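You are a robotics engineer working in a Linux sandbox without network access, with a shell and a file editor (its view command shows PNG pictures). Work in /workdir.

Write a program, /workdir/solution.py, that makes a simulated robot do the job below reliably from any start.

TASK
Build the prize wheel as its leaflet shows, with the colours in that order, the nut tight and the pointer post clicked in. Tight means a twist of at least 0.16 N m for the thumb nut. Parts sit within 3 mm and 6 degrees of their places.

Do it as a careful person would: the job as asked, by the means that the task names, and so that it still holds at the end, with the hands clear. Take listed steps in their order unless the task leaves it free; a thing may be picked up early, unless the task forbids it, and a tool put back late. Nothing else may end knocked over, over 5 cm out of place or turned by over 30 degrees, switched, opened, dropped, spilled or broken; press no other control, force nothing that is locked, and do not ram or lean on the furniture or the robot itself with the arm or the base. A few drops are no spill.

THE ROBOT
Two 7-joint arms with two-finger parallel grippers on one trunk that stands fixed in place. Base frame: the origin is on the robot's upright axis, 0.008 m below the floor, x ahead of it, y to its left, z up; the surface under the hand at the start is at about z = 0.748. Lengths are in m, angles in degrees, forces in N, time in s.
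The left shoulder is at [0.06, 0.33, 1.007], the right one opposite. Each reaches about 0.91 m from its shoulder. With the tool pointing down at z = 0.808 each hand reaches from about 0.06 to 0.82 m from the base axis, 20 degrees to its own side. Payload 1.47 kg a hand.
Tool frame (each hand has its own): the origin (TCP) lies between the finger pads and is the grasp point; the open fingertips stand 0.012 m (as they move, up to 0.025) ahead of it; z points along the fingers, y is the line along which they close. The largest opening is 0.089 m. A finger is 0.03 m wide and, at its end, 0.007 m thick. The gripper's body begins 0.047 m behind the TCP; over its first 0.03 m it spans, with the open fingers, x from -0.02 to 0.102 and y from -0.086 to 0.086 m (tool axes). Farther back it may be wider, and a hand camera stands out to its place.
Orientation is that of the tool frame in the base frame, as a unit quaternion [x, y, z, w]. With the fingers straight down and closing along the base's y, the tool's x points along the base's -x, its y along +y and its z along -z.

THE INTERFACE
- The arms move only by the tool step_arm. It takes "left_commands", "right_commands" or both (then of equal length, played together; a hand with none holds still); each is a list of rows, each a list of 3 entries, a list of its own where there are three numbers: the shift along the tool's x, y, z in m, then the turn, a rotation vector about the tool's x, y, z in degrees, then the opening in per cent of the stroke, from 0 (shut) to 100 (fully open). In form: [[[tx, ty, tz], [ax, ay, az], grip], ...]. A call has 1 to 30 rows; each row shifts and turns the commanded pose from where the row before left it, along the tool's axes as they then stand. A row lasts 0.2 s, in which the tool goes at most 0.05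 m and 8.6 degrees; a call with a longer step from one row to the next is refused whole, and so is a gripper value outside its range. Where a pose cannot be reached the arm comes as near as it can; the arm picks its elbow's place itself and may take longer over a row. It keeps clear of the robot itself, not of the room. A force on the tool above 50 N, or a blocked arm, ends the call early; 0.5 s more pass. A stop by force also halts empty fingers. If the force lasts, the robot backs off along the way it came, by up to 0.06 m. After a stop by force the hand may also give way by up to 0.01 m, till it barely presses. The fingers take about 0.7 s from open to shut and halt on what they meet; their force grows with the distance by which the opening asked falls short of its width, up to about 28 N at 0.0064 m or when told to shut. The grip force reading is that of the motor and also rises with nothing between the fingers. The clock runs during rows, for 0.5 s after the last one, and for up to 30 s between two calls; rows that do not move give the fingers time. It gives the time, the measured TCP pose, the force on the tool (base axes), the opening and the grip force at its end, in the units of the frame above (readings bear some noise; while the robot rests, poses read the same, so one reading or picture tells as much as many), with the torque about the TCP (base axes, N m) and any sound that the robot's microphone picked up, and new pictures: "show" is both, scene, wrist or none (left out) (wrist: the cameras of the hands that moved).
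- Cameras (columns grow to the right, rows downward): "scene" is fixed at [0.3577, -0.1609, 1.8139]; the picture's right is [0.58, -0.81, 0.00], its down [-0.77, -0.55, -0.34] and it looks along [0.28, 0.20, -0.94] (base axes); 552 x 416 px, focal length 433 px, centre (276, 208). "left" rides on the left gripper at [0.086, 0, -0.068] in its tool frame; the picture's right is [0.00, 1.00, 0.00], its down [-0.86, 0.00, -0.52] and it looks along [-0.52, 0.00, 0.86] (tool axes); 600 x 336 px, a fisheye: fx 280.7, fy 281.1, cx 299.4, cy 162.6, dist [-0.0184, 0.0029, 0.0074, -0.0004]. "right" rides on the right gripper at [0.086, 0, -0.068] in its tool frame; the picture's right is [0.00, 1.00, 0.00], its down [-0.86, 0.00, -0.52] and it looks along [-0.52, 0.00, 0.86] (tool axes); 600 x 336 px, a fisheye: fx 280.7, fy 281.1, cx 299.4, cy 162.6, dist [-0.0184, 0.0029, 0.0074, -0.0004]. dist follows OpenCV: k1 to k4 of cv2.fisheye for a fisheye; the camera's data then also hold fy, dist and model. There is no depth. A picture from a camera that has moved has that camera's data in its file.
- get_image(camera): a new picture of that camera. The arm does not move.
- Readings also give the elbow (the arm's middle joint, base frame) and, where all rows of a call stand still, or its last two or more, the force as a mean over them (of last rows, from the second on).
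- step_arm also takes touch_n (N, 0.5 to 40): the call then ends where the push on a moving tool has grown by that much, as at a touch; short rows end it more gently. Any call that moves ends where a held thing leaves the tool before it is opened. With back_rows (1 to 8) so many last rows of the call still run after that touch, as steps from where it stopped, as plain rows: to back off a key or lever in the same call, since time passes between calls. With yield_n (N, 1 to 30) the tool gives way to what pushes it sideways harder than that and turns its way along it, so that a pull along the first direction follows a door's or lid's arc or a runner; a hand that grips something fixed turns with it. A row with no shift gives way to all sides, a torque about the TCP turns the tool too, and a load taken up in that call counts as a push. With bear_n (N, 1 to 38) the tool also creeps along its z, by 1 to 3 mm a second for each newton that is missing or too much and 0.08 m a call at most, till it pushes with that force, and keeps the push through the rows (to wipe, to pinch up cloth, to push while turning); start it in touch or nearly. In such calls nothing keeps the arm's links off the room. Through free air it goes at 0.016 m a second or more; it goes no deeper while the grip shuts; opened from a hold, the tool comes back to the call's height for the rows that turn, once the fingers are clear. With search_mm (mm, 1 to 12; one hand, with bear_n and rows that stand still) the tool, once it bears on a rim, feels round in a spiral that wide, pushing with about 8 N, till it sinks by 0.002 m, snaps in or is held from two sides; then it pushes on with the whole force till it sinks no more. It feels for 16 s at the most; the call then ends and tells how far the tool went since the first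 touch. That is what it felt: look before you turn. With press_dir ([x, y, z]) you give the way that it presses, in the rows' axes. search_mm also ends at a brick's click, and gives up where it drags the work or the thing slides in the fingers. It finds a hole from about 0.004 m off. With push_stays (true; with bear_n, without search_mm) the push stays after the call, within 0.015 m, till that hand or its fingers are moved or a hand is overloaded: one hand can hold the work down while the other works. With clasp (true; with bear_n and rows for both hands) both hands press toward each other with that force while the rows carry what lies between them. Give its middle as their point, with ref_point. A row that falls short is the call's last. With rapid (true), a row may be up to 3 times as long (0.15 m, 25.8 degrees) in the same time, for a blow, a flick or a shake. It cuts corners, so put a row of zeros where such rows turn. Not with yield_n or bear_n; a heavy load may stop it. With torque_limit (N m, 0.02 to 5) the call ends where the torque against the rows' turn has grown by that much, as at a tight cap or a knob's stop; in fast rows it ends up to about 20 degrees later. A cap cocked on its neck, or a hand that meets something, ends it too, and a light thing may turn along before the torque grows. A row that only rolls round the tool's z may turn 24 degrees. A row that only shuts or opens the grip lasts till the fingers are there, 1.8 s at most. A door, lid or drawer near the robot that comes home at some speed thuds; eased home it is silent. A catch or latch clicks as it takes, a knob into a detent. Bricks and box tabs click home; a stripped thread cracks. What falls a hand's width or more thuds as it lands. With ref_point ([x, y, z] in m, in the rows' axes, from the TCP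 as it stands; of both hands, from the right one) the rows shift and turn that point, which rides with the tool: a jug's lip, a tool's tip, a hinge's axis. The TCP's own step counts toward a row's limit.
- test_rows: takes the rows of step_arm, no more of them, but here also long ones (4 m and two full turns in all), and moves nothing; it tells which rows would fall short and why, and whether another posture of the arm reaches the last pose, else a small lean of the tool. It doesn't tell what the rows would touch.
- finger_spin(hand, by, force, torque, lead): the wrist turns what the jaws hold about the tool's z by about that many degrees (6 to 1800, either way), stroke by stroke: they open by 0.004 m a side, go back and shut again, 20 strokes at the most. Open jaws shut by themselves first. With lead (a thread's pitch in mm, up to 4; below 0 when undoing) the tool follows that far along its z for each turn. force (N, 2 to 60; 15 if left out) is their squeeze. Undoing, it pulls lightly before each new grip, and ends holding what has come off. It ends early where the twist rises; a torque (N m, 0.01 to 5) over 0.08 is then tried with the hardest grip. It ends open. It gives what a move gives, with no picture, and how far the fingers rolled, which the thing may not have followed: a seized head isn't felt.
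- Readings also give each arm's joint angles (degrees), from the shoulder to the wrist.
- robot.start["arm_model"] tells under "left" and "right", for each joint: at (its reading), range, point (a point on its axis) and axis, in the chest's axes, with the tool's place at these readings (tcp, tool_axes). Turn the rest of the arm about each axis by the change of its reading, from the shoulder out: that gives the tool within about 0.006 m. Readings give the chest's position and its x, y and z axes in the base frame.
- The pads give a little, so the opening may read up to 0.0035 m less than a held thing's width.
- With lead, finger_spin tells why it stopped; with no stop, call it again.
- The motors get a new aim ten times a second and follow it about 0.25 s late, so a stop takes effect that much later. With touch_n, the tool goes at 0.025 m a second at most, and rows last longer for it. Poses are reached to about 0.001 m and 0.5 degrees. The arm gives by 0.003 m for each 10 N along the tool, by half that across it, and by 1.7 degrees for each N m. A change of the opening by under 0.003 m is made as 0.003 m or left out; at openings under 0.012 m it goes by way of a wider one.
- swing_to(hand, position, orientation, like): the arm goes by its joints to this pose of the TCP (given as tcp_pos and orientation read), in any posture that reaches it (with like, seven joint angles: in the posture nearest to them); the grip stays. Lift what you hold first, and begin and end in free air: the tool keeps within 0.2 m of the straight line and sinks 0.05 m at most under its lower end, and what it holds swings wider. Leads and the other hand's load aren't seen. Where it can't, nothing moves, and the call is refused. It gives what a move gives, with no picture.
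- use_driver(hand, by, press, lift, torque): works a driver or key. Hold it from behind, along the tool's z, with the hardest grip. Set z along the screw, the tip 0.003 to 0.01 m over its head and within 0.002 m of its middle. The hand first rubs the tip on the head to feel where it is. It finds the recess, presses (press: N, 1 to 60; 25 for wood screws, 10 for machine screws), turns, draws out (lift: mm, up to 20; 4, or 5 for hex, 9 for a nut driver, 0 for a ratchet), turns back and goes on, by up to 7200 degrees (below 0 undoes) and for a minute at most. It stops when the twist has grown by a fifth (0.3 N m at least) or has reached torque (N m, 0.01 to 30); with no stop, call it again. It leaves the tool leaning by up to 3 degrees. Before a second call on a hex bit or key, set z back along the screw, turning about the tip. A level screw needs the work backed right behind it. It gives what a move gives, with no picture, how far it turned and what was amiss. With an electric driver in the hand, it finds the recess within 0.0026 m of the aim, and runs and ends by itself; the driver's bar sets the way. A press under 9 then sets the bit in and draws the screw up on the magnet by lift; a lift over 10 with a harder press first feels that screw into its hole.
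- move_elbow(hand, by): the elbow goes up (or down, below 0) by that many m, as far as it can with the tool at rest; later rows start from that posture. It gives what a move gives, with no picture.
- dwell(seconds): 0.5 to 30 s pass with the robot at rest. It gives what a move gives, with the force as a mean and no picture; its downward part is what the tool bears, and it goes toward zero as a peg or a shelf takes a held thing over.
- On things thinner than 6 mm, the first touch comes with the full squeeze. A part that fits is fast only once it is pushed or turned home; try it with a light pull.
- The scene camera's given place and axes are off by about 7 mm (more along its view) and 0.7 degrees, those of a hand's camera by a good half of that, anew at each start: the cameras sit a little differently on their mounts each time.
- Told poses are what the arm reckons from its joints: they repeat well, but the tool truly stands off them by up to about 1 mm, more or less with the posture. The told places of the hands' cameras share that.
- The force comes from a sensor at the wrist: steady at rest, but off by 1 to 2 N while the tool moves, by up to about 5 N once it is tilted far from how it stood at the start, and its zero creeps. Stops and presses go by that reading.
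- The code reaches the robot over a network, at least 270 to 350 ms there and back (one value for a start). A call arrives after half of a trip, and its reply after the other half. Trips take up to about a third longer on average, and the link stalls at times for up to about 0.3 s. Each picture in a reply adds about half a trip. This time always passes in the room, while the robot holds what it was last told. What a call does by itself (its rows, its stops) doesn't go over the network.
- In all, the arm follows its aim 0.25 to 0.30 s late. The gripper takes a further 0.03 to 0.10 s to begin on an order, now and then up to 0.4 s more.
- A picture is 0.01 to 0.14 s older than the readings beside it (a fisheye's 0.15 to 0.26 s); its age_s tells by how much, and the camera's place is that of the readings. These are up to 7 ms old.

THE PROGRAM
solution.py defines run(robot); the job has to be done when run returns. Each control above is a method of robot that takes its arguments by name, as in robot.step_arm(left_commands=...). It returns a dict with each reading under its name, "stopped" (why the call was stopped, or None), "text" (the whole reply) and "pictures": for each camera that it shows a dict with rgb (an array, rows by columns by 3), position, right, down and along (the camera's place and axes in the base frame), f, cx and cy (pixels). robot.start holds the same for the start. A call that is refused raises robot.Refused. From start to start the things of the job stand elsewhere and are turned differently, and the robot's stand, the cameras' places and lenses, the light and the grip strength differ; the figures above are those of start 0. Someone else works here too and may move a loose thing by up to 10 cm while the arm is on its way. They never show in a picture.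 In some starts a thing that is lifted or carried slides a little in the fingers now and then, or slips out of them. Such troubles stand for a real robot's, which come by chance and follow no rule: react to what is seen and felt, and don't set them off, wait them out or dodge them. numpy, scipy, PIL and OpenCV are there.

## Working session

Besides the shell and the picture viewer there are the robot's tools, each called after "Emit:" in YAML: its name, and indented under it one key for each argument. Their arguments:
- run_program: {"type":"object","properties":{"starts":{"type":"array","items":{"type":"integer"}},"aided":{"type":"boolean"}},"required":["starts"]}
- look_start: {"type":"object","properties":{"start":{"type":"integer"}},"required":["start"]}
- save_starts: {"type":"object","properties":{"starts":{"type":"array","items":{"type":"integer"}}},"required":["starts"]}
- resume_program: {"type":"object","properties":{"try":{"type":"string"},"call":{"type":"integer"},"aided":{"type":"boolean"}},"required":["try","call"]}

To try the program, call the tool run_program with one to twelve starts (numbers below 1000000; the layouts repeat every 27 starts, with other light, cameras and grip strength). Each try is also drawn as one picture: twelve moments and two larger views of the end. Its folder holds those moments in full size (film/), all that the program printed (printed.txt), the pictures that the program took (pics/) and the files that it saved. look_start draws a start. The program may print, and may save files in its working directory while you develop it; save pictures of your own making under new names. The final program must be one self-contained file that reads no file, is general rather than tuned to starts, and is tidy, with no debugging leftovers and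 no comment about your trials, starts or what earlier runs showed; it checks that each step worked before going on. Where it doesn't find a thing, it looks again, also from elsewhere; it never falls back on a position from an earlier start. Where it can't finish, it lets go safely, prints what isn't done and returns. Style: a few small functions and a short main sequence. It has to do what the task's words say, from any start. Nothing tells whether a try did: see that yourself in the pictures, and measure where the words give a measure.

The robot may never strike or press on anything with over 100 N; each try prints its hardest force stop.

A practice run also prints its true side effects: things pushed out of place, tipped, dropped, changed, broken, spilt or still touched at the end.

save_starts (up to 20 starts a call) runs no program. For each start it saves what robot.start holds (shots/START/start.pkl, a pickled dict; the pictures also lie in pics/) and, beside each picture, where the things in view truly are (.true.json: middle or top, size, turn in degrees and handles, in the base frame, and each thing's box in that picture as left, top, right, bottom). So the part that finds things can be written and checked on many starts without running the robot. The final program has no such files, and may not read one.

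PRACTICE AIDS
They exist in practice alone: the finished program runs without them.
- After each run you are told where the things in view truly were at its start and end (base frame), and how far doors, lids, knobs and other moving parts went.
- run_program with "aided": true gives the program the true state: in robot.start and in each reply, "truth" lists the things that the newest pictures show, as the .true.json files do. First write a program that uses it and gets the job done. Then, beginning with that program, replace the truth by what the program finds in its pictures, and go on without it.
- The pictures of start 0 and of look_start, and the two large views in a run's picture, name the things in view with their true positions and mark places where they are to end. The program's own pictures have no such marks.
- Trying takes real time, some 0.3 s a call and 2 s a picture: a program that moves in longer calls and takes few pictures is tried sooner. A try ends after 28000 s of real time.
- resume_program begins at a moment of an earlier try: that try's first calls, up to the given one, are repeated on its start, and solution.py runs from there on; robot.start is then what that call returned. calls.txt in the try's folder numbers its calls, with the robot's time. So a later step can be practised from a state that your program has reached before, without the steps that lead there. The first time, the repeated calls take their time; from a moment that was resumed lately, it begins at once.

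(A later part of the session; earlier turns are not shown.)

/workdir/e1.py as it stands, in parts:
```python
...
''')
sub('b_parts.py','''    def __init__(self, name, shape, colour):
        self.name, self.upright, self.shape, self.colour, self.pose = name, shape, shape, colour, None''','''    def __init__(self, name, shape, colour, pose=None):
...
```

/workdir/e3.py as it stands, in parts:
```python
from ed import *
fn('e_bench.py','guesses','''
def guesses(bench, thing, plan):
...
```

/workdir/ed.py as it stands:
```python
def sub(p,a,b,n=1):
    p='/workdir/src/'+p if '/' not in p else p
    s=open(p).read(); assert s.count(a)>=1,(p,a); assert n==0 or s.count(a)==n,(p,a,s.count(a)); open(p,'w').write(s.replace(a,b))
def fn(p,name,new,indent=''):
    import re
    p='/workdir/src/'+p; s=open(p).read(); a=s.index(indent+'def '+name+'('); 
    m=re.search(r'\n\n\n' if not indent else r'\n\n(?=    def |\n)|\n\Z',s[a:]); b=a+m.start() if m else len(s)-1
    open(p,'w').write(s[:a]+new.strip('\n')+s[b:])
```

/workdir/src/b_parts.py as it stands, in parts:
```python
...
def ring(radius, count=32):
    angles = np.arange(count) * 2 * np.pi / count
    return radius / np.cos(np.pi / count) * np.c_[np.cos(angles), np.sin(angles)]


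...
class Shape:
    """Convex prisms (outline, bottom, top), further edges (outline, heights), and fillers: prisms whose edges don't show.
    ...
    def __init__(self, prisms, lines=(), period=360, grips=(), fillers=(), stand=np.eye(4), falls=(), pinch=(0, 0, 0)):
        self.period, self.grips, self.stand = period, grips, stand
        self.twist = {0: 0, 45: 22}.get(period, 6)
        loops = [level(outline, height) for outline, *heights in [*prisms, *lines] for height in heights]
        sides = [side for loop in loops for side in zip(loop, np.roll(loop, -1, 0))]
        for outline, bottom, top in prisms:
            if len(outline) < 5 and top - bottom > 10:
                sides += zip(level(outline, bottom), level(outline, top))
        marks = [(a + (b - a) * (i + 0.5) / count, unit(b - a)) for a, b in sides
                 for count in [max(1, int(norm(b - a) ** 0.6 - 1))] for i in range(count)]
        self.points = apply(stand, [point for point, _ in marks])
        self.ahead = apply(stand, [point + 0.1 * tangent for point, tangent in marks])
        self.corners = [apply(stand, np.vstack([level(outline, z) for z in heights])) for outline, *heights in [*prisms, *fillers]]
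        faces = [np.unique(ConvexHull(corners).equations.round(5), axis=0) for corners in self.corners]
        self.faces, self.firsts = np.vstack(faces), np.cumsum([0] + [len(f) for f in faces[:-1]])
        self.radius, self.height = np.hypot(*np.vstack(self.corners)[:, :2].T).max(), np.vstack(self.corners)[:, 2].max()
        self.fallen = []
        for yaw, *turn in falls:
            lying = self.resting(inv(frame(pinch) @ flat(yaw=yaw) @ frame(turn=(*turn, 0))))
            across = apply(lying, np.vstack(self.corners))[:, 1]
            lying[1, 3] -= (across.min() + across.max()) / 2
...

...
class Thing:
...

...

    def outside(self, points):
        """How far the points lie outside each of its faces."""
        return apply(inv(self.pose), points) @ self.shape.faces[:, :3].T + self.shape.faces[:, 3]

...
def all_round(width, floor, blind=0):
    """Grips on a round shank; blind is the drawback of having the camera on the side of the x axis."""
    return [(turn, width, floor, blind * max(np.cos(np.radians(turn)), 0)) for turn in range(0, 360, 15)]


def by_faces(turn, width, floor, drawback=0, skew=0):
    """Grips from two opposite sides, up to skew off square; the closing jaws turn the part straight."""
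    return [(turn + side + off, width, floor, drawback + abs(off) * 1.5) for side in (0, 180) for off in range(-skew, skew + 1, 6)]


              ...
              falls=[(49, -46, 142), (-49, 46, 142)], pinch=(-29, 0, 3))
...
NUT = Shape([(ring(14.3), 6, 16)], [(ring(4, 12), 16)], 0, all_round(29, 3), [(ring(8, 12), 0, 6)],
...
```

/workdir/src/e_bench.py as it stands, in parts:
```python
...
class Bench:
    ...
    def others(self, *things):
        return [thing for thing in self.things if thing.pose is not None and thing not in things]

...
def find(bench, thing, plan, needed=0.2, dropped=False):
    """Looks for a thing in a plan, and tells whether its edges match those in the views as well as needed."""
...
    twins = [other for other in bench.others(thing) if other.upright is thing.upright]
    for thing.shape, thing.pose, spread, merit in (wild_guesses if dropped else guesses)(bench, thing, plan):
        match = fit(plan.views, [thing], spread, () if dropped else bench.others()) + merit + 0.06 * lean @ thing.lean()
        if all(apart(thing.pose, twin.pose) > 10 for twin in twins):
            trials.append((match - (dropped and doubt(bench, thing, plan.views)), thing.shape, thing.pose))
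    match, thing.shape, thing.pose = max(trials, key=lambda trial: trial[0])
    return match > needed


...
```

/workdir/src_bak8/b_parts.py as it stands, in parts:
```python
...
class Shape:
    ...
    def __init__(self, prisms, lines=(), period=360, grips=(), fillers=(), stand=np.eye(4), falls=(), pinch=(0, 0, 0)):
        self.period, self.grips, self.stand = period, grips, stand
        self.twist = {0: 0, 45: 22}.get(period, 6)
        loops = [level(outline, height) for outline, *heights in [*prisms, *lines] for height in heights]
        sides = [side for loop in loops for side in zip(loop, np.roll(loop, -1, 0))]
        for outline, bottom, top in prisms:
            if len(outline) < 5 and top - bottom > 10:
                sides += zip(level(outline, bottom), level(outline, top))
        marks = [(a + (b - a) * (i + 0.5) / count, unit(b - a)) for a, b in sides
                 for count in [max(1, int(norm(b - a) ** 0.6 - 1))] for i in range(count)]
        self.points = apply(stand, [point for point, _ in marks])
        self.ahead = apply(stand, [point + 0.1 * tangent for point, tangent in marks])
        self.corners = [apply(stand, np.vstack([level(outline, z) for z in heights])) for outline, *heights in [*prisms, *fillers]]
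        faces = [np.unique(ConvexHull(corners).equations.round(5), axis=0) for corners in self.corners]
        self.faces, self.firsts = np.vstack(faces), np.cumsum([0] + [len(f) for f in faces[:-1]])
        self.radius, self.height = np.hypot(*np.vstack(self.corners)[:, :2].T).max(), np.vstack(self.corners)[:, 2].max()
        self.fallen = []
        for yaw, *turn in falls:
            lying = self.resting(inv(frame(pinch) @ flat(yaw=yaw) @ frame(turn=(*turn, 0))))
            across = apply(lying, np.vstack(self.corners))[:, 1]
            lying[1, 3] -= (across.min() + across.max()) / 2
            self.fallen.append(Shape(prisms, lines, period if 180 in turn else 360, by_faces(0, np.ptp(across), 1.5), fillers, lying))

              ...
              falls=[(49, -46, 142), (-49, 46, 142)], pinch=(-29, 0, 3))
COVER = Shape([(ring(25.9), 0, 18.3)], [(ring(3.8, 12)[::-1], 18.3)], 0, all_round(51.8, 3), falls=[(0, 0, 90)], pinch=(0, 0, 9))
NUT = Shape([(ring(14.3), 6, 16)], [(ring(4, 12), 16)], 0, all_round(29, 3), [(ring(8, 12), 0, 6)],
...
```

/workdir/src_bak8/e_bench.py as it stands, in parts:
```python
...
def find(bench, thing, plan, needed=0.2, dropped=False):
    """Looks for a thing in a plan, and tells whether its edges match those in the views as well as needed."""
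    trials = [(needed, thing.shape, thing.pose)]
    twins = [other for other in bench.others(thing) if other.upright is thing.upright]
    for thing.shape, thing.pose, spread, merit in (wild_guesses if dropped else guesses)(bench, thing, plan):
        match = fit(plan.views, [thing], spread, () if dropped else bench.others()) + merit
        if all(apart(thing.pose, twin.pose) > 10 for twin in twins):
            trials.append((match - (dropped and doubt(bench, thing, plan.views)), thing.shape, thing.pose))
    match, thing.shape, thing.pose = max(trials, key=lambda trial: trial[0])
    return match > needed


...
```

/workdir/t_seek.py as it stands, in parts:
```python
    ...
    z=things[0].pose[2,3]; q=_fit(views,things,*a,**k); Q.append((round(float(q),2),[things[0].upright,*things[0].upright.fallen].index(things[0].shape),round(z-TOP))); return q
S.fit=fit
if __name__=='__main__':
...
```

```bash
cd /workdir && grep -h "^DROP bearing" runs/*/log.txt; grep -n "def find(" -A12 src/e_bench.py | head -3; cat > e4.py <<'E'
from ed import *
sub('b_parts.py',"""COVER = Shape([(ring(25.9), 0, 18.3)], [(ring(3.8, 12)[::-1], 18.3)], 0, all_round(51.8, 3), falls=[(0, 0, 90)], pinch=(0, 0, 9))""",
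"""COVER = Shape([(ring(25.9), 0, 18.3)], [(ring(3.8, 12)[::-1], 18.3), (ring(16.6), 0)], 0, all_round(51.8, 3),
              falls=[(0, 0, 90), (0, 0, -90), (0, 0, 180)], pinch=(0, 0, 9))""")
sub('b_parts.py',"""            self.fallen.append(Shape(prisms, lines, period if 180 in turn else 360, by_faces(0, np.ptp(across), 1.5), fillers, lying))""",
"""            lying_grips = all_round(np.ptp(across), 1.5) if 180 in turn and not period else by_faces(0, np.ptp(across), 1.5, 0, 30)
            self.fallen.append(Shape(prisms, lines, period if 180 in turn else 360, lying_grips, fillers, lying))""")
sub('e_bench.py','''    trials = [(needed, thing.shape, thing.pose)]
    twins''','''    trials, lean = [(needed, thing.shape, thing.pose)], thing.lean()
    twins''')
sub('e_bench.py',"""() if dropped else bench.others()) + merit""","""() if dropped else bench.others()) + merit + 0.06 * lean @ thing.lean()""")
sub('b_parts.py','''    def outside(self, points):''','''    def lean(self):
        """Which way, and how far, its top is turned to the side."""
        return np.zeros(2) if self.pose is None else (self.pose @ self.shape.stand)[:2, 2]

    def outside(self, points):''')
E
grep -c "def lean" src/b_parts.py; python e4.py; sed -i 's/^S.fit=fit/S.fit=fit/' t_seek.py; python t_seek.py 063_start2704:354 063_start2713:344:382 063_start2723:357 2>&1 | cut -c1-200; grep -n "FIND cover" runs/063_start2713/log.txt | wc -l; grep -B3 "FIND cover" runs/063_start2713/log.txt runs/063_start2707/log.txt | grep -o "start[0-9]*/log.txt-   # [0-9]* .*show" | cut -c1-28
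```

```text
DROP bearing 0 5 h 67 err [-66.9 -62.6  67.3] -0.0 tilt 0
DROP bearing 3 5 h 104 err [-24.5 -28.   88.3] -0.0 tilt 0
DROP bearing 0 4 h 80 err [ -7.7 -64.7  79.8] -0.0 tilt 0
DROP bearing 2 4 h 67 err [-46.   -6.6  67.1] -0.0 tilt 0
DROP bearing 2 3 h 31 err [-0.9  0.8 30.7] 0.0 tilt 0
DROP bearing 5 6 h 104 err [-11.5 -20.   88.3] -0.0 tilt 0
DROP bearing 0 5 h 67 err [-64.  -59.5  67.6] 0.0 tilt 0
DROP bearing 4 5 h 67 err [-17.2 -20.   68. ] 0.0 tilt 0
DROP bearing 2 4 h 80 err [-38.7 -24.6  79.9] -0.0 tilt 180
DROP bearing 2 4 h 79 err [ 36.6 -16.   78.8] 0.0 tilt 180
DROP bearing 3 5 h 104 err [-77.5 -42.9 107.7] -0.0 tilt 156
252:def find(bench, thing, plan, needed=0.2, dropped=False):
253-    """Looks for a thing in a plan, and tells whether its edges match those in the views as well as needed."""
254-    trials = [(needed, thing.shape, thing.pose)]
0
063_start2704 354 cover 0 z 0 lean 0 yaw 0 ('true', 180, 32.0, [0, 0, 0]) [(0.86, 2, 20), (0.86, 1, 20), (0.8, 1, 6)] 8
063_start2713 344 cover 0 z 0 lean 0 yaw 0 ('true', 180, -56.0, [-1, 0, 0]) [(0.71, 3, 6), (0.7, 3, 17), (0.7, 3, 16)] 8
063_start2713 382 cover 0 z 0 lean 0 yaw 0 ('true', 180, -59.0, [0, 0, 0]) [(0.69, 0, 6), (0.68, 0, 16), (0.67, 3, 6)] 8
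063_start2723 357 cover 0 z 0 lean 0 yaw 0 ('true', 0, 162.0, [0, 2, 0]) [(0.88, 0, 17), (0.87, 0, 17), (0.87, 0, 17)] 8
3
start2713/log.txt-   # 342 7
start2713/log.txt-   # 344 7
start2713/log.txt-   # 380 8
start2713/log.txt-   # 382 8
start2713/log.txt-   # 423 9
start2713/log.txt-   # 425 9
start2707/log.txt-   # 342 7
start2707/log.txt-   # 344 7
```

```bash
cd /workdir && ls && wc -l src/*.py && cat mk.sh && cat ed.py
```

```text
G.pkl
chk.sh
crop.py
dv.py
e1.py
e2.py
e3.py
e4.py
e5.py
e6.py
ed.py
fake.py
fh.py
final_v1.py
fit2.py
fitgeo.py
geo.py
holds.py
hyp0.pkl
hyp1.pkl
ins.py
keep_dev.py
last.sh
lay.py
lg.sh
lib0.py
lint.py
m.jpg
mk.sh
mont.py
o1.txt
one.sh
pf.py
pf2.py
pics
plan2.py
plan_test.py
runs
seat.py
shots
sk.sh
solution.py
sq.py
src
src_bak1
src_bak2
src_bak3
src_bak4
src_bak5
src_bak6
src_bak7
src_bak8
start0
stats.py
sv.py
sv_a.txt
sv_b.txt
sv_old.txt
sw.py
t.py
t2.py
t3.py
t4.py
t5.py
t_cl.py
t_cl2.py
t_col.py
t_cov.py
t_fin.py
t_g.py
t_hold.py
t_hold2.py
t_hyp.py
t_hyp2.py
t_hyp3.py
t_loc.py
t_post.py
t_r.py
t_rel.py
t_rel2.py
t_rel3.py
t_seek.py
t_survey.py
t_trunk.py
t_wheel.py
tl.py
v
wchk.py
  123 src/a_camera.py
  122 src/b_parts.py
  173 src/c_vision.py
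  130 src/d_arm.py
  379 src/e_bench.py
  462 src/f_job.py
  159 src/z_dev.py
 1548 total
#!/bin/bash
# mk.sh [final | runs/X/state_N.pkl]
cd /workdir; cat src/[a-y]_*.py > solution.py; [ "$1" = final ] || cat src/z_dev.py >> solution.py
python - "$1" <<'P'
import sys,ast,pickle,re
s=open('/workdir/solution.py').read(); a=sys.argv[1]
if a.endswith('.pkl'):
    d=pickle.load(open(a,'rb')); d['n']=int(re.search(r'state_(\d+)',a)[1]); s=s.replace('_RESUME = None','_RESUME = %r'%pickle.dumps(d)); open('/workdir/solution.py','w').write(s)
import os
if os.environ.get('DROP'): s=s.replace('_DROP = {}','_DROP = dict(%s)'%os.environ['DROP']); open('/workdir/solution.py','w').write(s)
ast.parse(s); print(s.count('\n'),'lines')
P
def sub(p,a,b,n=1):
    p='/workdir/src/'+p if '/' not in p else p
    s=open(p).read(); assert s.count(a)>=1,(p,a); assert n==0 or s.count(a)==n,(p,a,s.count(a)); open(p,'w').write(s.replace(a,b))
def fn(p,name,new,indent=''):
    import re
    p='/workdir/src/'+p; s=open(p).read(); a=s.index(indent+'def '+name+'('); 
    m=re.search(r'\n\n\n' if not indent else r'\n\n(?=    def |\n)|\n\Z',s[a:]); b=a+m.start() if m else len(s)-1
    open(p,'w').write(s[:a]+new.strip('\n')+s[b:])
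```

```bash
cd /workdir && cat src/f_job.py
```

```text
# ---------------------------------------------------------------- taking hold

Grasp = namedtuple('Grasp', 'cost arm tool width goal')
TILTS = (0, 10, 20, 30, 40, 50, -10)


def tool_on(turn, tilt, width, floor):
    """The tool in a part's own frame, with the part's axis on the pads and the lowest finger corner at floor."""
    aside = np.clip(tilt / 2.5, -8, 8)
    height = floor + (15 - abs(aside)) * abs(np.sin(np.radians(tilt))) + 6 * np.cos(np.radians(tilt))
    return tool_pose(0, 0, height, turn, tilt) @ frame((aside, 0, 6 - fingertip(width)))


def stand_off(pose, height=60):
    """Where the hand waits and looks, before and after it is at that pose."""
    return raised(pose, height) @ frame((0, 0, -25))


def strain(arm, pose):
    """What speaks against a pose: a stretched arm, a wrist rolled or bent far or near the trunk, a tool leaning out of the arm's plane.

    With the wrist nearly straight or bent back, such a lean swings the elbow out.
    """
    joints, wrist, spare = arm.posture(pose)
    roll, sideways, spare = abs(joints[6]), abs(arm.sideways(pose)), min(spare, arm.posture(stand_off(pose))[2] + 2)
    if spare < 4 or roll > 160:
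        return np.inf
    excesses = (25 - spare) / 2, (roll - 125) / 5, -joints[5] / 6, (285 - norm(wrist[:2])) / 3, 60 * (sideways - 0.35)
    return roll / 100 + np.interp(joints[5], (5, 30), (20, 3)) * sideways + sum(max(excess, 0) for excess in excesses)


def gape(bench, thing):
    """How much wider than a thing the fingers open to take it."""
    return 7 if thing.tipped() else 22 if bench.astray(thing) else 14


def crowding(bench, arm, pose, opening, thing):
    points = arm.body(pose, opening)
    clearance = min(bench.clearance(points, thing), apply(pose, HAND_BODY)[:, 2].min() - bench.top - 10)
    snags = sum(apart(pose, snag) < 30 and norm(between(pose, snag)[1]) < 20 for snag in bench.snags)
    return max(12 - clearance, 0) + 10 * max(3 - clearance, 0) + 15 * snags ** 2


def best_grasp(bench, thing, base, offsets, tilts):
    """The easiest way to take a thing so that the same hand can put it at one of these offsets from the base."""
    options = []
    for arm in bench.arms:
        for turn, width, floor, drawback in thing.shape.grips:
            for tilt in tilts:
                tool = tool_on(turn, tilt, width, floor)
                cost = strain(arm, thing.pose @ tool) + abs(tilt) * (0.4 if tilt > 0 else 0.8)
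                cost += drawback + apart(arm.pose, thing.pose) / 200
                if cost < np.inf:
                    options += [Grasp(cost + strain(arm, base @ offset @ tool) + abs(wrap(yaw_of(base @ offset) - yaw_of(thing.pose))) / 60,
                                      arm, tool, width, offset) for offset in offsets]
    best = Grasp(np.inf, None, None, None, None)
    for option in sorted(options, key=lambda option: option.cost):
        cost = option.cost
        for pose in (thing.pose, base @ option.goal):
            if cost < best.cost:
                cost += crowding(bench, option.arm, pose @ option.tool, option.width + gape(bench, thing), thing)
        if cost < best.cost:
            best = option._replace(cost=cost)
    return best


def seat_grasp(bench, thing, base, offset):
    """The easiest way to bring a thing to an offset from the base, or to one where it looks the same."""
    alike = [offset @ flat(yaw=yaw) for yaw in range(0, 360, thing.shape.period or 30)]
    return best_grasp(bench, thing, base.pose, alike, [0] if thing.upright is NUT else TILTS)


def relay_grasp(bench, thing, base, offset):
    """The easiest way to a free spot on the way to its seat. A tipped thing gets a quarter turn back, or else is laid ready for that."""
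    spots, options = bench.free_spots(thing), []
    turn, tilts = (90, (-30, 60)) if thing.tipped() else (0, TILTS)
    lies = [thing.shape.resting(flat(yaw=yaw) @ frame(turn=(0, turn, 0))) for yaw in range(0, 360, 30)]
    for spot in spots:
        grasp = best_grasp(bench, thing, flat(), [spot @ lie for lie in lies], tilts)
        onward = seat_grasp(bench, Thing(thing.name, thing.upright, thing.colour, spot), base, offset)
        options.append((grasp.cost + min(onward.cost, 60) + 10 * (spot is not spots[0]), grasp))
    grasp = min(options, key=lambda option: option[0])[1]
    if thing.tipped() and grasp.cost > 70:
        return best_grasp(bench, thing, flat(), [spots[0] @ flat(yaw=yaw) for yaw in (-30, 0, 30)], TILTS)
    return grasp


def locate(bench, thing, grasp):
    """Looks at a thing from close by, or else seeks it. Tells whether it lay about where it was thought to."""
    expected = thing.pose
    go(bench, grasp.arm, stand_off(expected @ grasp.tool, 110 if thing is bench.disc else 60))
    grasp.arm.grip = grasp.width + 50
    view = look(bench, grasp.arm)
    on_table = not (thing is bench.post or thing.tipped() or bench.astray(thing))
    found = (on_table and find(bench, thing, plan_round(bench, [view], thing, 110))
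             or fit([view], [thing], (4, 4, 0, 0, 0, 0), bench.others()) > (0.45 if on_table else 0.2))
    if not found:
        seek(bench, thing)
    seen_turn = yaw_of(thing.pose) - yaw_of(expected)
    least_turn = wrap(seen_turn, thing.shape.period or 1)
    thing.pose = thing.pose @ flat(yaw=least_turn - seen_turn)
    return found and apart(thing.pose, expected) < 10 and abs(least_turn) < 8


def drag_clear(bench, thing):
    """Draws a thing that lies hemmed in on the table toward free room, with the shut fingertips bearing on its top."""
    body, edges = apply(thing.pose, thing.shape.corners[0]), apply(thing.pose, thing.shape.points)
    column = np.vstack([edges, level(edges[:, :2], bench.top + 30)])
    shift = max(level(ring(30, 16), 0), key=lambda shift: sum(np.log(bench.room(column + shift * share, thing).clip(0.2)).sum()
                                                              for share in (0.3, 0.6, 1)))
    spot, places = Thing('spot', SPOT, thing.colour), level((body + body.mean(0))[:, :2] / 2, body[:, 2].max() + 12)
    spot.pose = frame(max(places, key=lambda place: bench.room(place + lattice([0], [0], range(0, 30, 6))).sum()))
    grasp = best_grasp(bench, spot, spot.pose, [frame(shift)], TILTS)
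    if grasp.cost < 150 and body[:, 2].min() < bench.top + 8 and thing.shape is not POST:
        arm, above = grasp.arm, spot.pose @ grasp.tool
        go(bench, arm, raised(above, 50))
        arm.jaws(0)
        if arm.touches(raised(above, bench.top + 3 - spot.pose[2, 3])) and arm.pose[2, 3] < above[2, 3] - 8:
            arm.line(frame(shift) @ arm.aim, 3, bear_n=4, press_dir=(-arm.aim[2, :3]).tolist())
        arm.line(raised(arm.aim, 50))


def take_hold(bench, thing, grasp):
    arm, pose = grasp.arm, thing.pose @ grasp.tool
    leeway = 11 if bench.astray(thing) or thing.tipped() else 3
    arm.grip = grasp.width + gape(bench, thing)
    if arm.touches(raised(pose, thing.shape.height + 5 + leeway), 5, 6) or arm.touches(pose, 4, 5):
        if arm.pose[2, 3] > pose[2, 3] + leeway:
            bench.snags.append(pose)
            arm.line(raised(arm.aim, 50))
            drag_clear(bench, thing)
            raise Trouble(f'the hand met something above the {thing.name}')
        arm.line(raised(arm.aim, 2))
    arm.jaws(0)
    if abs(arm.opening - grasp.width) > 6.5:
        raise Trouble(f'the fingers missed the {thing.name}')
    if thing.shape in (POST, POINTER):
        thing.pose = thing.pose @ flat(yaw=wrap(bearing_of(arm.pose[:, 1]) - yaw_of(thing.pose), 90))
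    arm.take(thing)


def lift(bench, arm, height=SPINDLE_TOP + 15):
    """Lifts the load straight up to a height above the table, and lets go if it is stuck."""
    if arm.touches(raised(arm.aim, max(bench.top + height - arm.load.pose[2, 3], 1)), 4, 7):
        arm.release()
        raise Trouble('a part is stuck')


def lift_off(bench, arm):
    """Lifts the load off the table, drawing it away from under the wheel's rim first."""
    points = apply(raised(arm.load.pose, 5), arm.load.shape.points)
    shifts = lattice(range(-40, 41, 4), range(-40, 41, 4), [0])
    free = norm((points + shifts[:, None] - bench.foot.pose[:3, 3])[..., :2], axis=2).min(1) > DISC.radius + 10
    if bench.disc in bench.built and not free[len(shifts) // 2]:
        shift = max(shifts[free], key=lambda shift: bench.room(points + shift, arm.load, limit=5).min() - norm(shift) / 5)
        arm.line(raised(arm.aim, 5))
        arm.line(frame(shift) @ arm.aim, 4)
    lift(bench, arm, 18)


def lift_post(bench, arm):
    """Lifts in two stages, so that a post that slides down to its tenon is noticed while it is still in its holder."""
    lift(bench, arm, 40)
    lift(bench, arm, 52)


def set_down(bench, arm, goal):
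    thing, height = arm.load, 85 if arm.load.tipped() else 30
    travel(bench, arm, raised(goal @ inv(arm.hold), height))
    arm.touches(raised(goal @ inv(arm.hold), -15), 3)
    arm.release()
    thing.pose = goal
    arm.line(raised(arm.aim, height + 25))


def fetch(bench, thing, base, offset):
    """Picks a thing up in a grasp that suits its seat; where there is none, it first sets it right at a handier spot."""
    bearable = 300 if thing is bench.post else 35
    for _ in range(8):
        grasp = seat_grasp(bench, thing, base, offset)
        lies_badly = bench.astray(thing) or thing.tipped()
        direct = grasp.cost < bearable and not lies_badly
        if not direct:
            grasp = relay_grasp(bench, thing, base, offset)
        if grasp.cost > 300:
            raise Trouble(f'the {thing.name} is out of reach')
        if locate(bench, thing, grasp):
            take_hold(bench, thing, grasp)
            (lift if lies_badly else lift_post if thing is bench.post else lift_off)(bench, grasp.arm)
            if direct:
                return grasp
            set_down(bench, grasp.arm, grasp.goal)
            bearable += 30
            if thing.tipped():
                thing.shape, thing.pose = thing.upright, thing.pose @ thing.shape.stand
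                seek(bench, thing)
    raise Trouble(f'the {thing.name} could not be taken')


def put_aside(bench, arm):
    def cost(goal):
        pose = goal @ inv(arm.hold)
        return strain(arm, pose) + crowding(bench, arm, pose, arm.opening + 12, arm.load) + apart(pose, arm.pose) / 200

    lift(bench, arm)
    goals = [spot @ flat(yaw=yaw_of(arm.load.pose) + turn) for spot in bench.free_spots(arm.load) for turn in (0, -30, 30)]
    set_down(bench, arm, min(goals, key=cost))


def let_go(bench):
    """Puts down what a hand still holds and lifts the hands clear."""
    for arm in bench.arms:
        if arm.load:
            put_aside(bench, arm)
        elif arm.pose[2, 3] < bench.top + 130:
            arm.release()
            arm.line(raised(arm.aim, 60))
        if arm.opening < FULL_OPENING - 3:
            arm.jaws(FULL_OPENING)


# ---------------------------------------------------------------- keeping track of the work

def track(bench, view, base, shift=3, turn=8):
    """Corrects the place of the wheel or of its stand, whichever the base belongs to, and gives the match."""
    if base is bench.foot:
        return fit([view], bench.stand(), (shift, shift, 0, 0, 0, turn / 2), bench.others())
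    match = fit([view], bench.wheel(), (shift, shift, 0, 0, 0, turn), bench.others())
    move(bench.stand(), flat(*(bench.disc.pose - bench.foot.pose)[:2, 3]))
    return match


def track_base(bench, view, thing, base):
    """Tells whether the base is about where it was. The disc and the pointer hide too much of theirs to tell."""
    return thing in (bench.disc, bench.pointer) or track(bench, view, base) > 0.3


def review(bench):
    """Finds what is built so far anew, in case it was shifted or the wheel was turned. Gives the view."""
    view, foot = look_down(bench, bench.foot.pose), bench.foot.pose
    if bench.disc not in bench.built:
        stayed = fit([view], [bench.foot], (3, 3, 0, 0, 0, 3), bench.others()) > 0.45
        if not stayed and not find(bench, bench.foot, whole_plan(bench, [view])):
            seek(bench, bench.foot)
        move(bench.built[1:], bench.foot.pose @ inv(foot))
        return view
    starts = [(bench.disc.pose @ flat(yaw=turn), abs(turn) / 2000) for turn in range(-135, 181, 45)]
    fit_from(starts, [view], bench.wheel(), (15, 15, 0, 0, 0, 22), bench.others())
    if track(bench, view, bench.disc) < 0.3:
        raise Trouble('the wheel is not where it was')
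    track(bench, view, bench.foot, 0, 20)
    return view


def check_hold(view, grasp):
    """Measures how the part really sits in the fingers; a tall one may have tipped, and the disc may have slid far down."""
    thing = grasp.arm.load
    tall, turns = thing.shape in (DISC, POST), thing.shape in (DISC, WEDGE)
    starts = [(raised(thing.pose, -slid), slid / 500) for slid in ((0, 8, 18) if thing.shape is DISC else [0])]
    pads = thing.pose @ flat(yaw=bearing_of(grasp.tool[:, 1]) + 90)
    fit_from(starts, [view], [thing], (4, 2, {DISC: 4, POST: 1}.get(thing.shape, 0), 0, 4 * tall, 8 * turns), pivot=pads)
    grasp.arm.take(thing)


def in_seat(bench, view, thing, base, offset, needed):
    thing.pose = base.pose @ offset
    match = fit([view], [thing], (4, 4, 0, 0, 0, {45: 22, 360: 8}.get(thing.shape.period, 0)), bench.others())
    shift, turn = between(base.pose @ offset, thing.pose)
    return match > needed and norm(shift) < (2.2 if thing.shape is WEDGE else 4) and (thing.shape.period < 360 or norm(turn) < 5)


def check_seat(bench, arm, thing, base, offset):
    """Lets go, draws the hand back and makes sure that the thing is seen in its seat, from there or from above."""
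    if arm.load:
        arm.release()
    arm.line(raised(arm.aim, 30), 8)
    arm.grip = FULL_OPENING
    arm.line(stand_off(arm.aim, 30), 20)
    view = look(bench, arm)
    track_base(bench, view, thing, base)
    if not in_seat(bench, view, thing, base, offset, 0.2) and not in_seat(bench, review(bench), thing, base, offset, 0.35):
        raise Trouble(f'the {thing.name} is not in its seat')
    bench.built.append(thing)
    if thing is not bench.disc:
        thing.pose = base.pose @ offset
    track_base(bench, view, thing, base)


# ---------------------------------------------------------------- putting together

def tap_post(bench, arm, rim):
    """Taps the post on the socket's rim to feel how far it has slid in the fingers; the camera looks along it and can't tell."""
    go(bench, arm, raised(rim @ inv(arm.hold), 29))
    if arm.touches(raised(rim @ inv(arm.hold), -15)):
        bench.post.pose = raised(bench.post.pose, (rim - bench.post.pose)[2, 3])
        arm.take(bench.post)
    arm.line(raised(rim @ inv(arm.hold), 22))


def bring(bench, grasp, base, entry):
    """Carries the part over its seat, lines it up by eye and gives the tool's pose for the seat."""
    arm = grasp.arm
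    if arm.load is bench.post:
        tap_post(bench, arm, base.pose @ grasp.goal @ flat(y=6, z=entry))
    view = look(bench, arm, raised(base.pose @ grasp.goal @ inv(arm.hold), entry + 22))
    check_hold(view, grasp)
    if not track_base(bench, view, arm.load, base):
        raise Trouble(f'the {base.name} is not where it was')
    seated = base.pose @ grasp.goal @ inv(arm.hold)
    arm.touches(raised(seated, entry + 9), 6, 5)
    return seated


def slide_on(bench, arm, seated, slack=6):
    """Lowers the part till it bears within slack of its seat, feeling for the hole wherever it catches above that."""
    for width in (3, 4, 5):
        touched = arm.touches(raised(arm.aim, seated[2, 3] - arm.aim[2, 3] - 4))
        if arm.pose[2, 3] > seated[2, 3] + slack:
            arm.press(4, search_mm=width)
        elif arm.pose[2, 3] > seated[2, 3] + 2:
            arm.press(4)
        if touched and arm.pose[2, 3] < seated[2, 3] + slack:
            return
    raise Trouble(f'the {arm.load.name} does not go on')


def lay_in(bench, arm, seated):
    arm.touches(raised(seated, -1), 1.5, 2)


def screw_on(bench, arm, seated):
    """Starts the nut on its thread in one long turn, then spins it down till it is tight. If it binds early, it comes off again."""
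    axis = flat(*arm.load.pose[:3, 3])
    travel(bench, arm, about(axis, (0, 0, 6, 0, 0, arm.azimuth(axis[:3, 3]) + 140 - yaw_of(seated))) @ arm.aim)
    slide_on(bench, arm, raised(seated, THREAD_LENGTH), 2.5)
    for _ in range(2):
        axis = flat(*arm.load.pose[:3, 3])
        arm.follow([about(axis, (0, 0, 0, 0, 0, -turn)) @ arm.aim for turn in range(10, 141, 10)], bear_n=4, torque_limit=TIGHT)
    arm.touches(raised(arm.aim, 8), 0.5)
    if arm.load.pose[2, 3] > axis[2, 3] + 2.5:
        raise Trouble('the nut did not take the thread')
    arm.release()
    whole = 360 * THREAD_LENGTH / PITCH
    rolled, stopped = arm.spin(2 * whole, torque=TIGHT)
    if 'rose to the torque' not in stopped or rolled < 0.55 * whole:
        arm.spin(-whole)
        arm.jaws(0)
        arm.load = bench.nut
        raise Trouble('the nut does not run down tight')


def click_in(bench, arm, seated):
    """Presses the post home. Where the fingers slide along it instead, they press on the shoulders beside its tenon."""
    slide_on(bench, arm, seated, 12)
    tenon = flat(*arm.load.pose[:3, 3]) @ tool_on(*stance(arm, arm.pose)[3:5], 10, 56)
    if arm.clicks(20) or arm.clicks(32):
        return
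    arm.release()
    arm.line(raised(tenon, 8))
    arm.jaws(13)
    clicked = arm.touches(raised(tenon, -15)) and (arm.clicks(38) or arm.clicks(38))
    arm.jaws(30)
    if not clicked:
        raise Trouble('the post did not click')


def assemble(bench, thing, base, offset, entry, put=slide_on):
    """Brings a thing to an offset from the base; it first meets its counterpart at entry above that seat.

    After a mishap it tries once more with the same hold, or else starts afresh from wherever the thing lies.
    """
    grasp = None
    for attempt in range(7):
        try:
            if grasp and grasp.arm.load and (attempt % 2 or thing is bench.post):
                lift(bench, grasp.arm)
            else:
                if attempt:
                    grasp = None
                    let_go(bench)
                    review(bench)
                    seek(bench, thing)
                grasp = fetch(bench, thing, base, offset)
            put(bench, grasp.arm, bring(bench, grasp, base, entry))
            return check_seat(bench, grasp.arm, thing, base, offset)
        except Trouble as trouble:
            print('Mishap:', trouble)
    raise Trouble(f'the {thing.name} could not be put in place')


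def lead_by_peg(bench, wedge, path):
    """Takes a wedge of the wheel by its peg and leads it along a path of offsets from its seat."""
    seat, grasp = wedge.pose, best_grasp(bench, wedge, wedge.pose, path[-1:], TILTS)
    if grasp.cost > 100:
        raise Trouble(f'the peg of a {wedge.name} is out of reach')
    go(bench, grasp.arm, stand_off(seat @ path[0] @ grasp.tool))
    take_hold(bench, wedge, grasp._replace(tool=path[0] @ grasp.tool))
    grasp.arm.load = None
    grasp.arm.follow([seat @ offset @ grasp.tool for offset in path[1:]], touch_n=6)


def turn_wheel(bench, turn):
    arc = [about(flat(-PEG_RADIUS - 1), (0, 0, 0, 0, 0, angle)) for angle in np.linspace(0, turn, 16)]
    lead_by_peg(bench, min(bench.wedges, key=lambda wedge: wedge.pose[0, 3]), arc)
    move(bench.wheel(), about(bench.disc.pose, (0, 0, 0, 0, 0, turn)))


def shift_from_seat(bench, view, wedge):
    """How far a wedge is seen off its seat. One that was pushed outward rides on the disc's rim, tip down."""
    seat = wedge.pose
    fit_from([(seat, 0), (seat @ flat(9) @ ON_THE_RIM, 0.05)], [view], [wedge], (6, 4, 0, 0, 0, 6), bench.others())
    shift, wedge.pose = between(seat, wedge.pose)[0], seat
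    return shift * (1, 1, 0)


def true_up(bench):
    """Sees to it that each wedge lies in its field and that the first faces the socket. If so, it gives their colours."""
    for _ in range(6):
        try:
            let_go(bench)
            view = review(bench)
            turn = wrap(yaw_of(bench.foot.pose) - yaw_of(bench.disc.pose))
            wedge, shift = max(((wedge, shift_from_seat(bench, view, wedge)) for wedge in bench.wedges), key=lambda pair: pair[1][0])
            if shift[0] > 2.5:
                lead_by_peg(bench, wedge, [frame(shift * share) @ ON_THE_RIM for share in np.linspace(1, -0.1, 9)])
            elif abs(turn) > 3:
                turn_wheel(bench, np.clip(turn, -45, 45))
            else:
                return colours_round(view, raised(bench.disc.pose, 11), (35, 42, 49, 70))
        except Trouble as trouble:
            print('Mishap:', trouble)
    let_go(bench)
    return None


def build(bench):
    colours = get_ready(bench)
    assemble(bench, bench.bearing, bench.foot, flat(z=16), SPINDLE_TOP - 16)
    assemble(bench, bench.disc, bench.foot, flat(z=26), SPINDLE_TOP - 26)
    for field, colour in enumerate(colours):
        wedge = min((wedge for wedge in bench.wedges if wedge.colour == colour and wedge not in bench.built),
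                    key=lambda wedge: apart(wedge.pose, bench.foot.pose))
        assemble(bench, wedge, bench.disc, flat(yaw=45 * field) @ flat(PEG_RADIUS + 1, z=5), 6, lay_in)
    assemble(bench, bench.cover, bench.disc, flat(z=13), SPINDLE_TOP - 39)
    assemble(bench, bench.nut, bench.disc, flat(z=31.5), SPINDLE_TOP - 57.5, screw_on)
    true_up(bench)
    assemble(bench, bench.post, bench.foot, flat(SOCKET_RADIUS, z=8), 15, click_in)
    assemble(bench, bench.pointer, bench.foot, flat(SOCKET_RADIUS, z=64, yaw=180), 13)
    if true_up(bench) != colours:
        raise Trouble('the wedges do not lie as in the leaflet')


def run(robot):
    bench = Bench(robot)
    for step in (build, let_go, let_go, park_both):
        try:
            step(bench)
        except Trouble as trouble:
            loose = [thing.name for thing in bench.things if thing not in (*bench.built, bench.leaflet, bench.holder)]
            print(f'Not done: {trouble}. Still loose: {", ".join(loose) or "nothing"}.')
```

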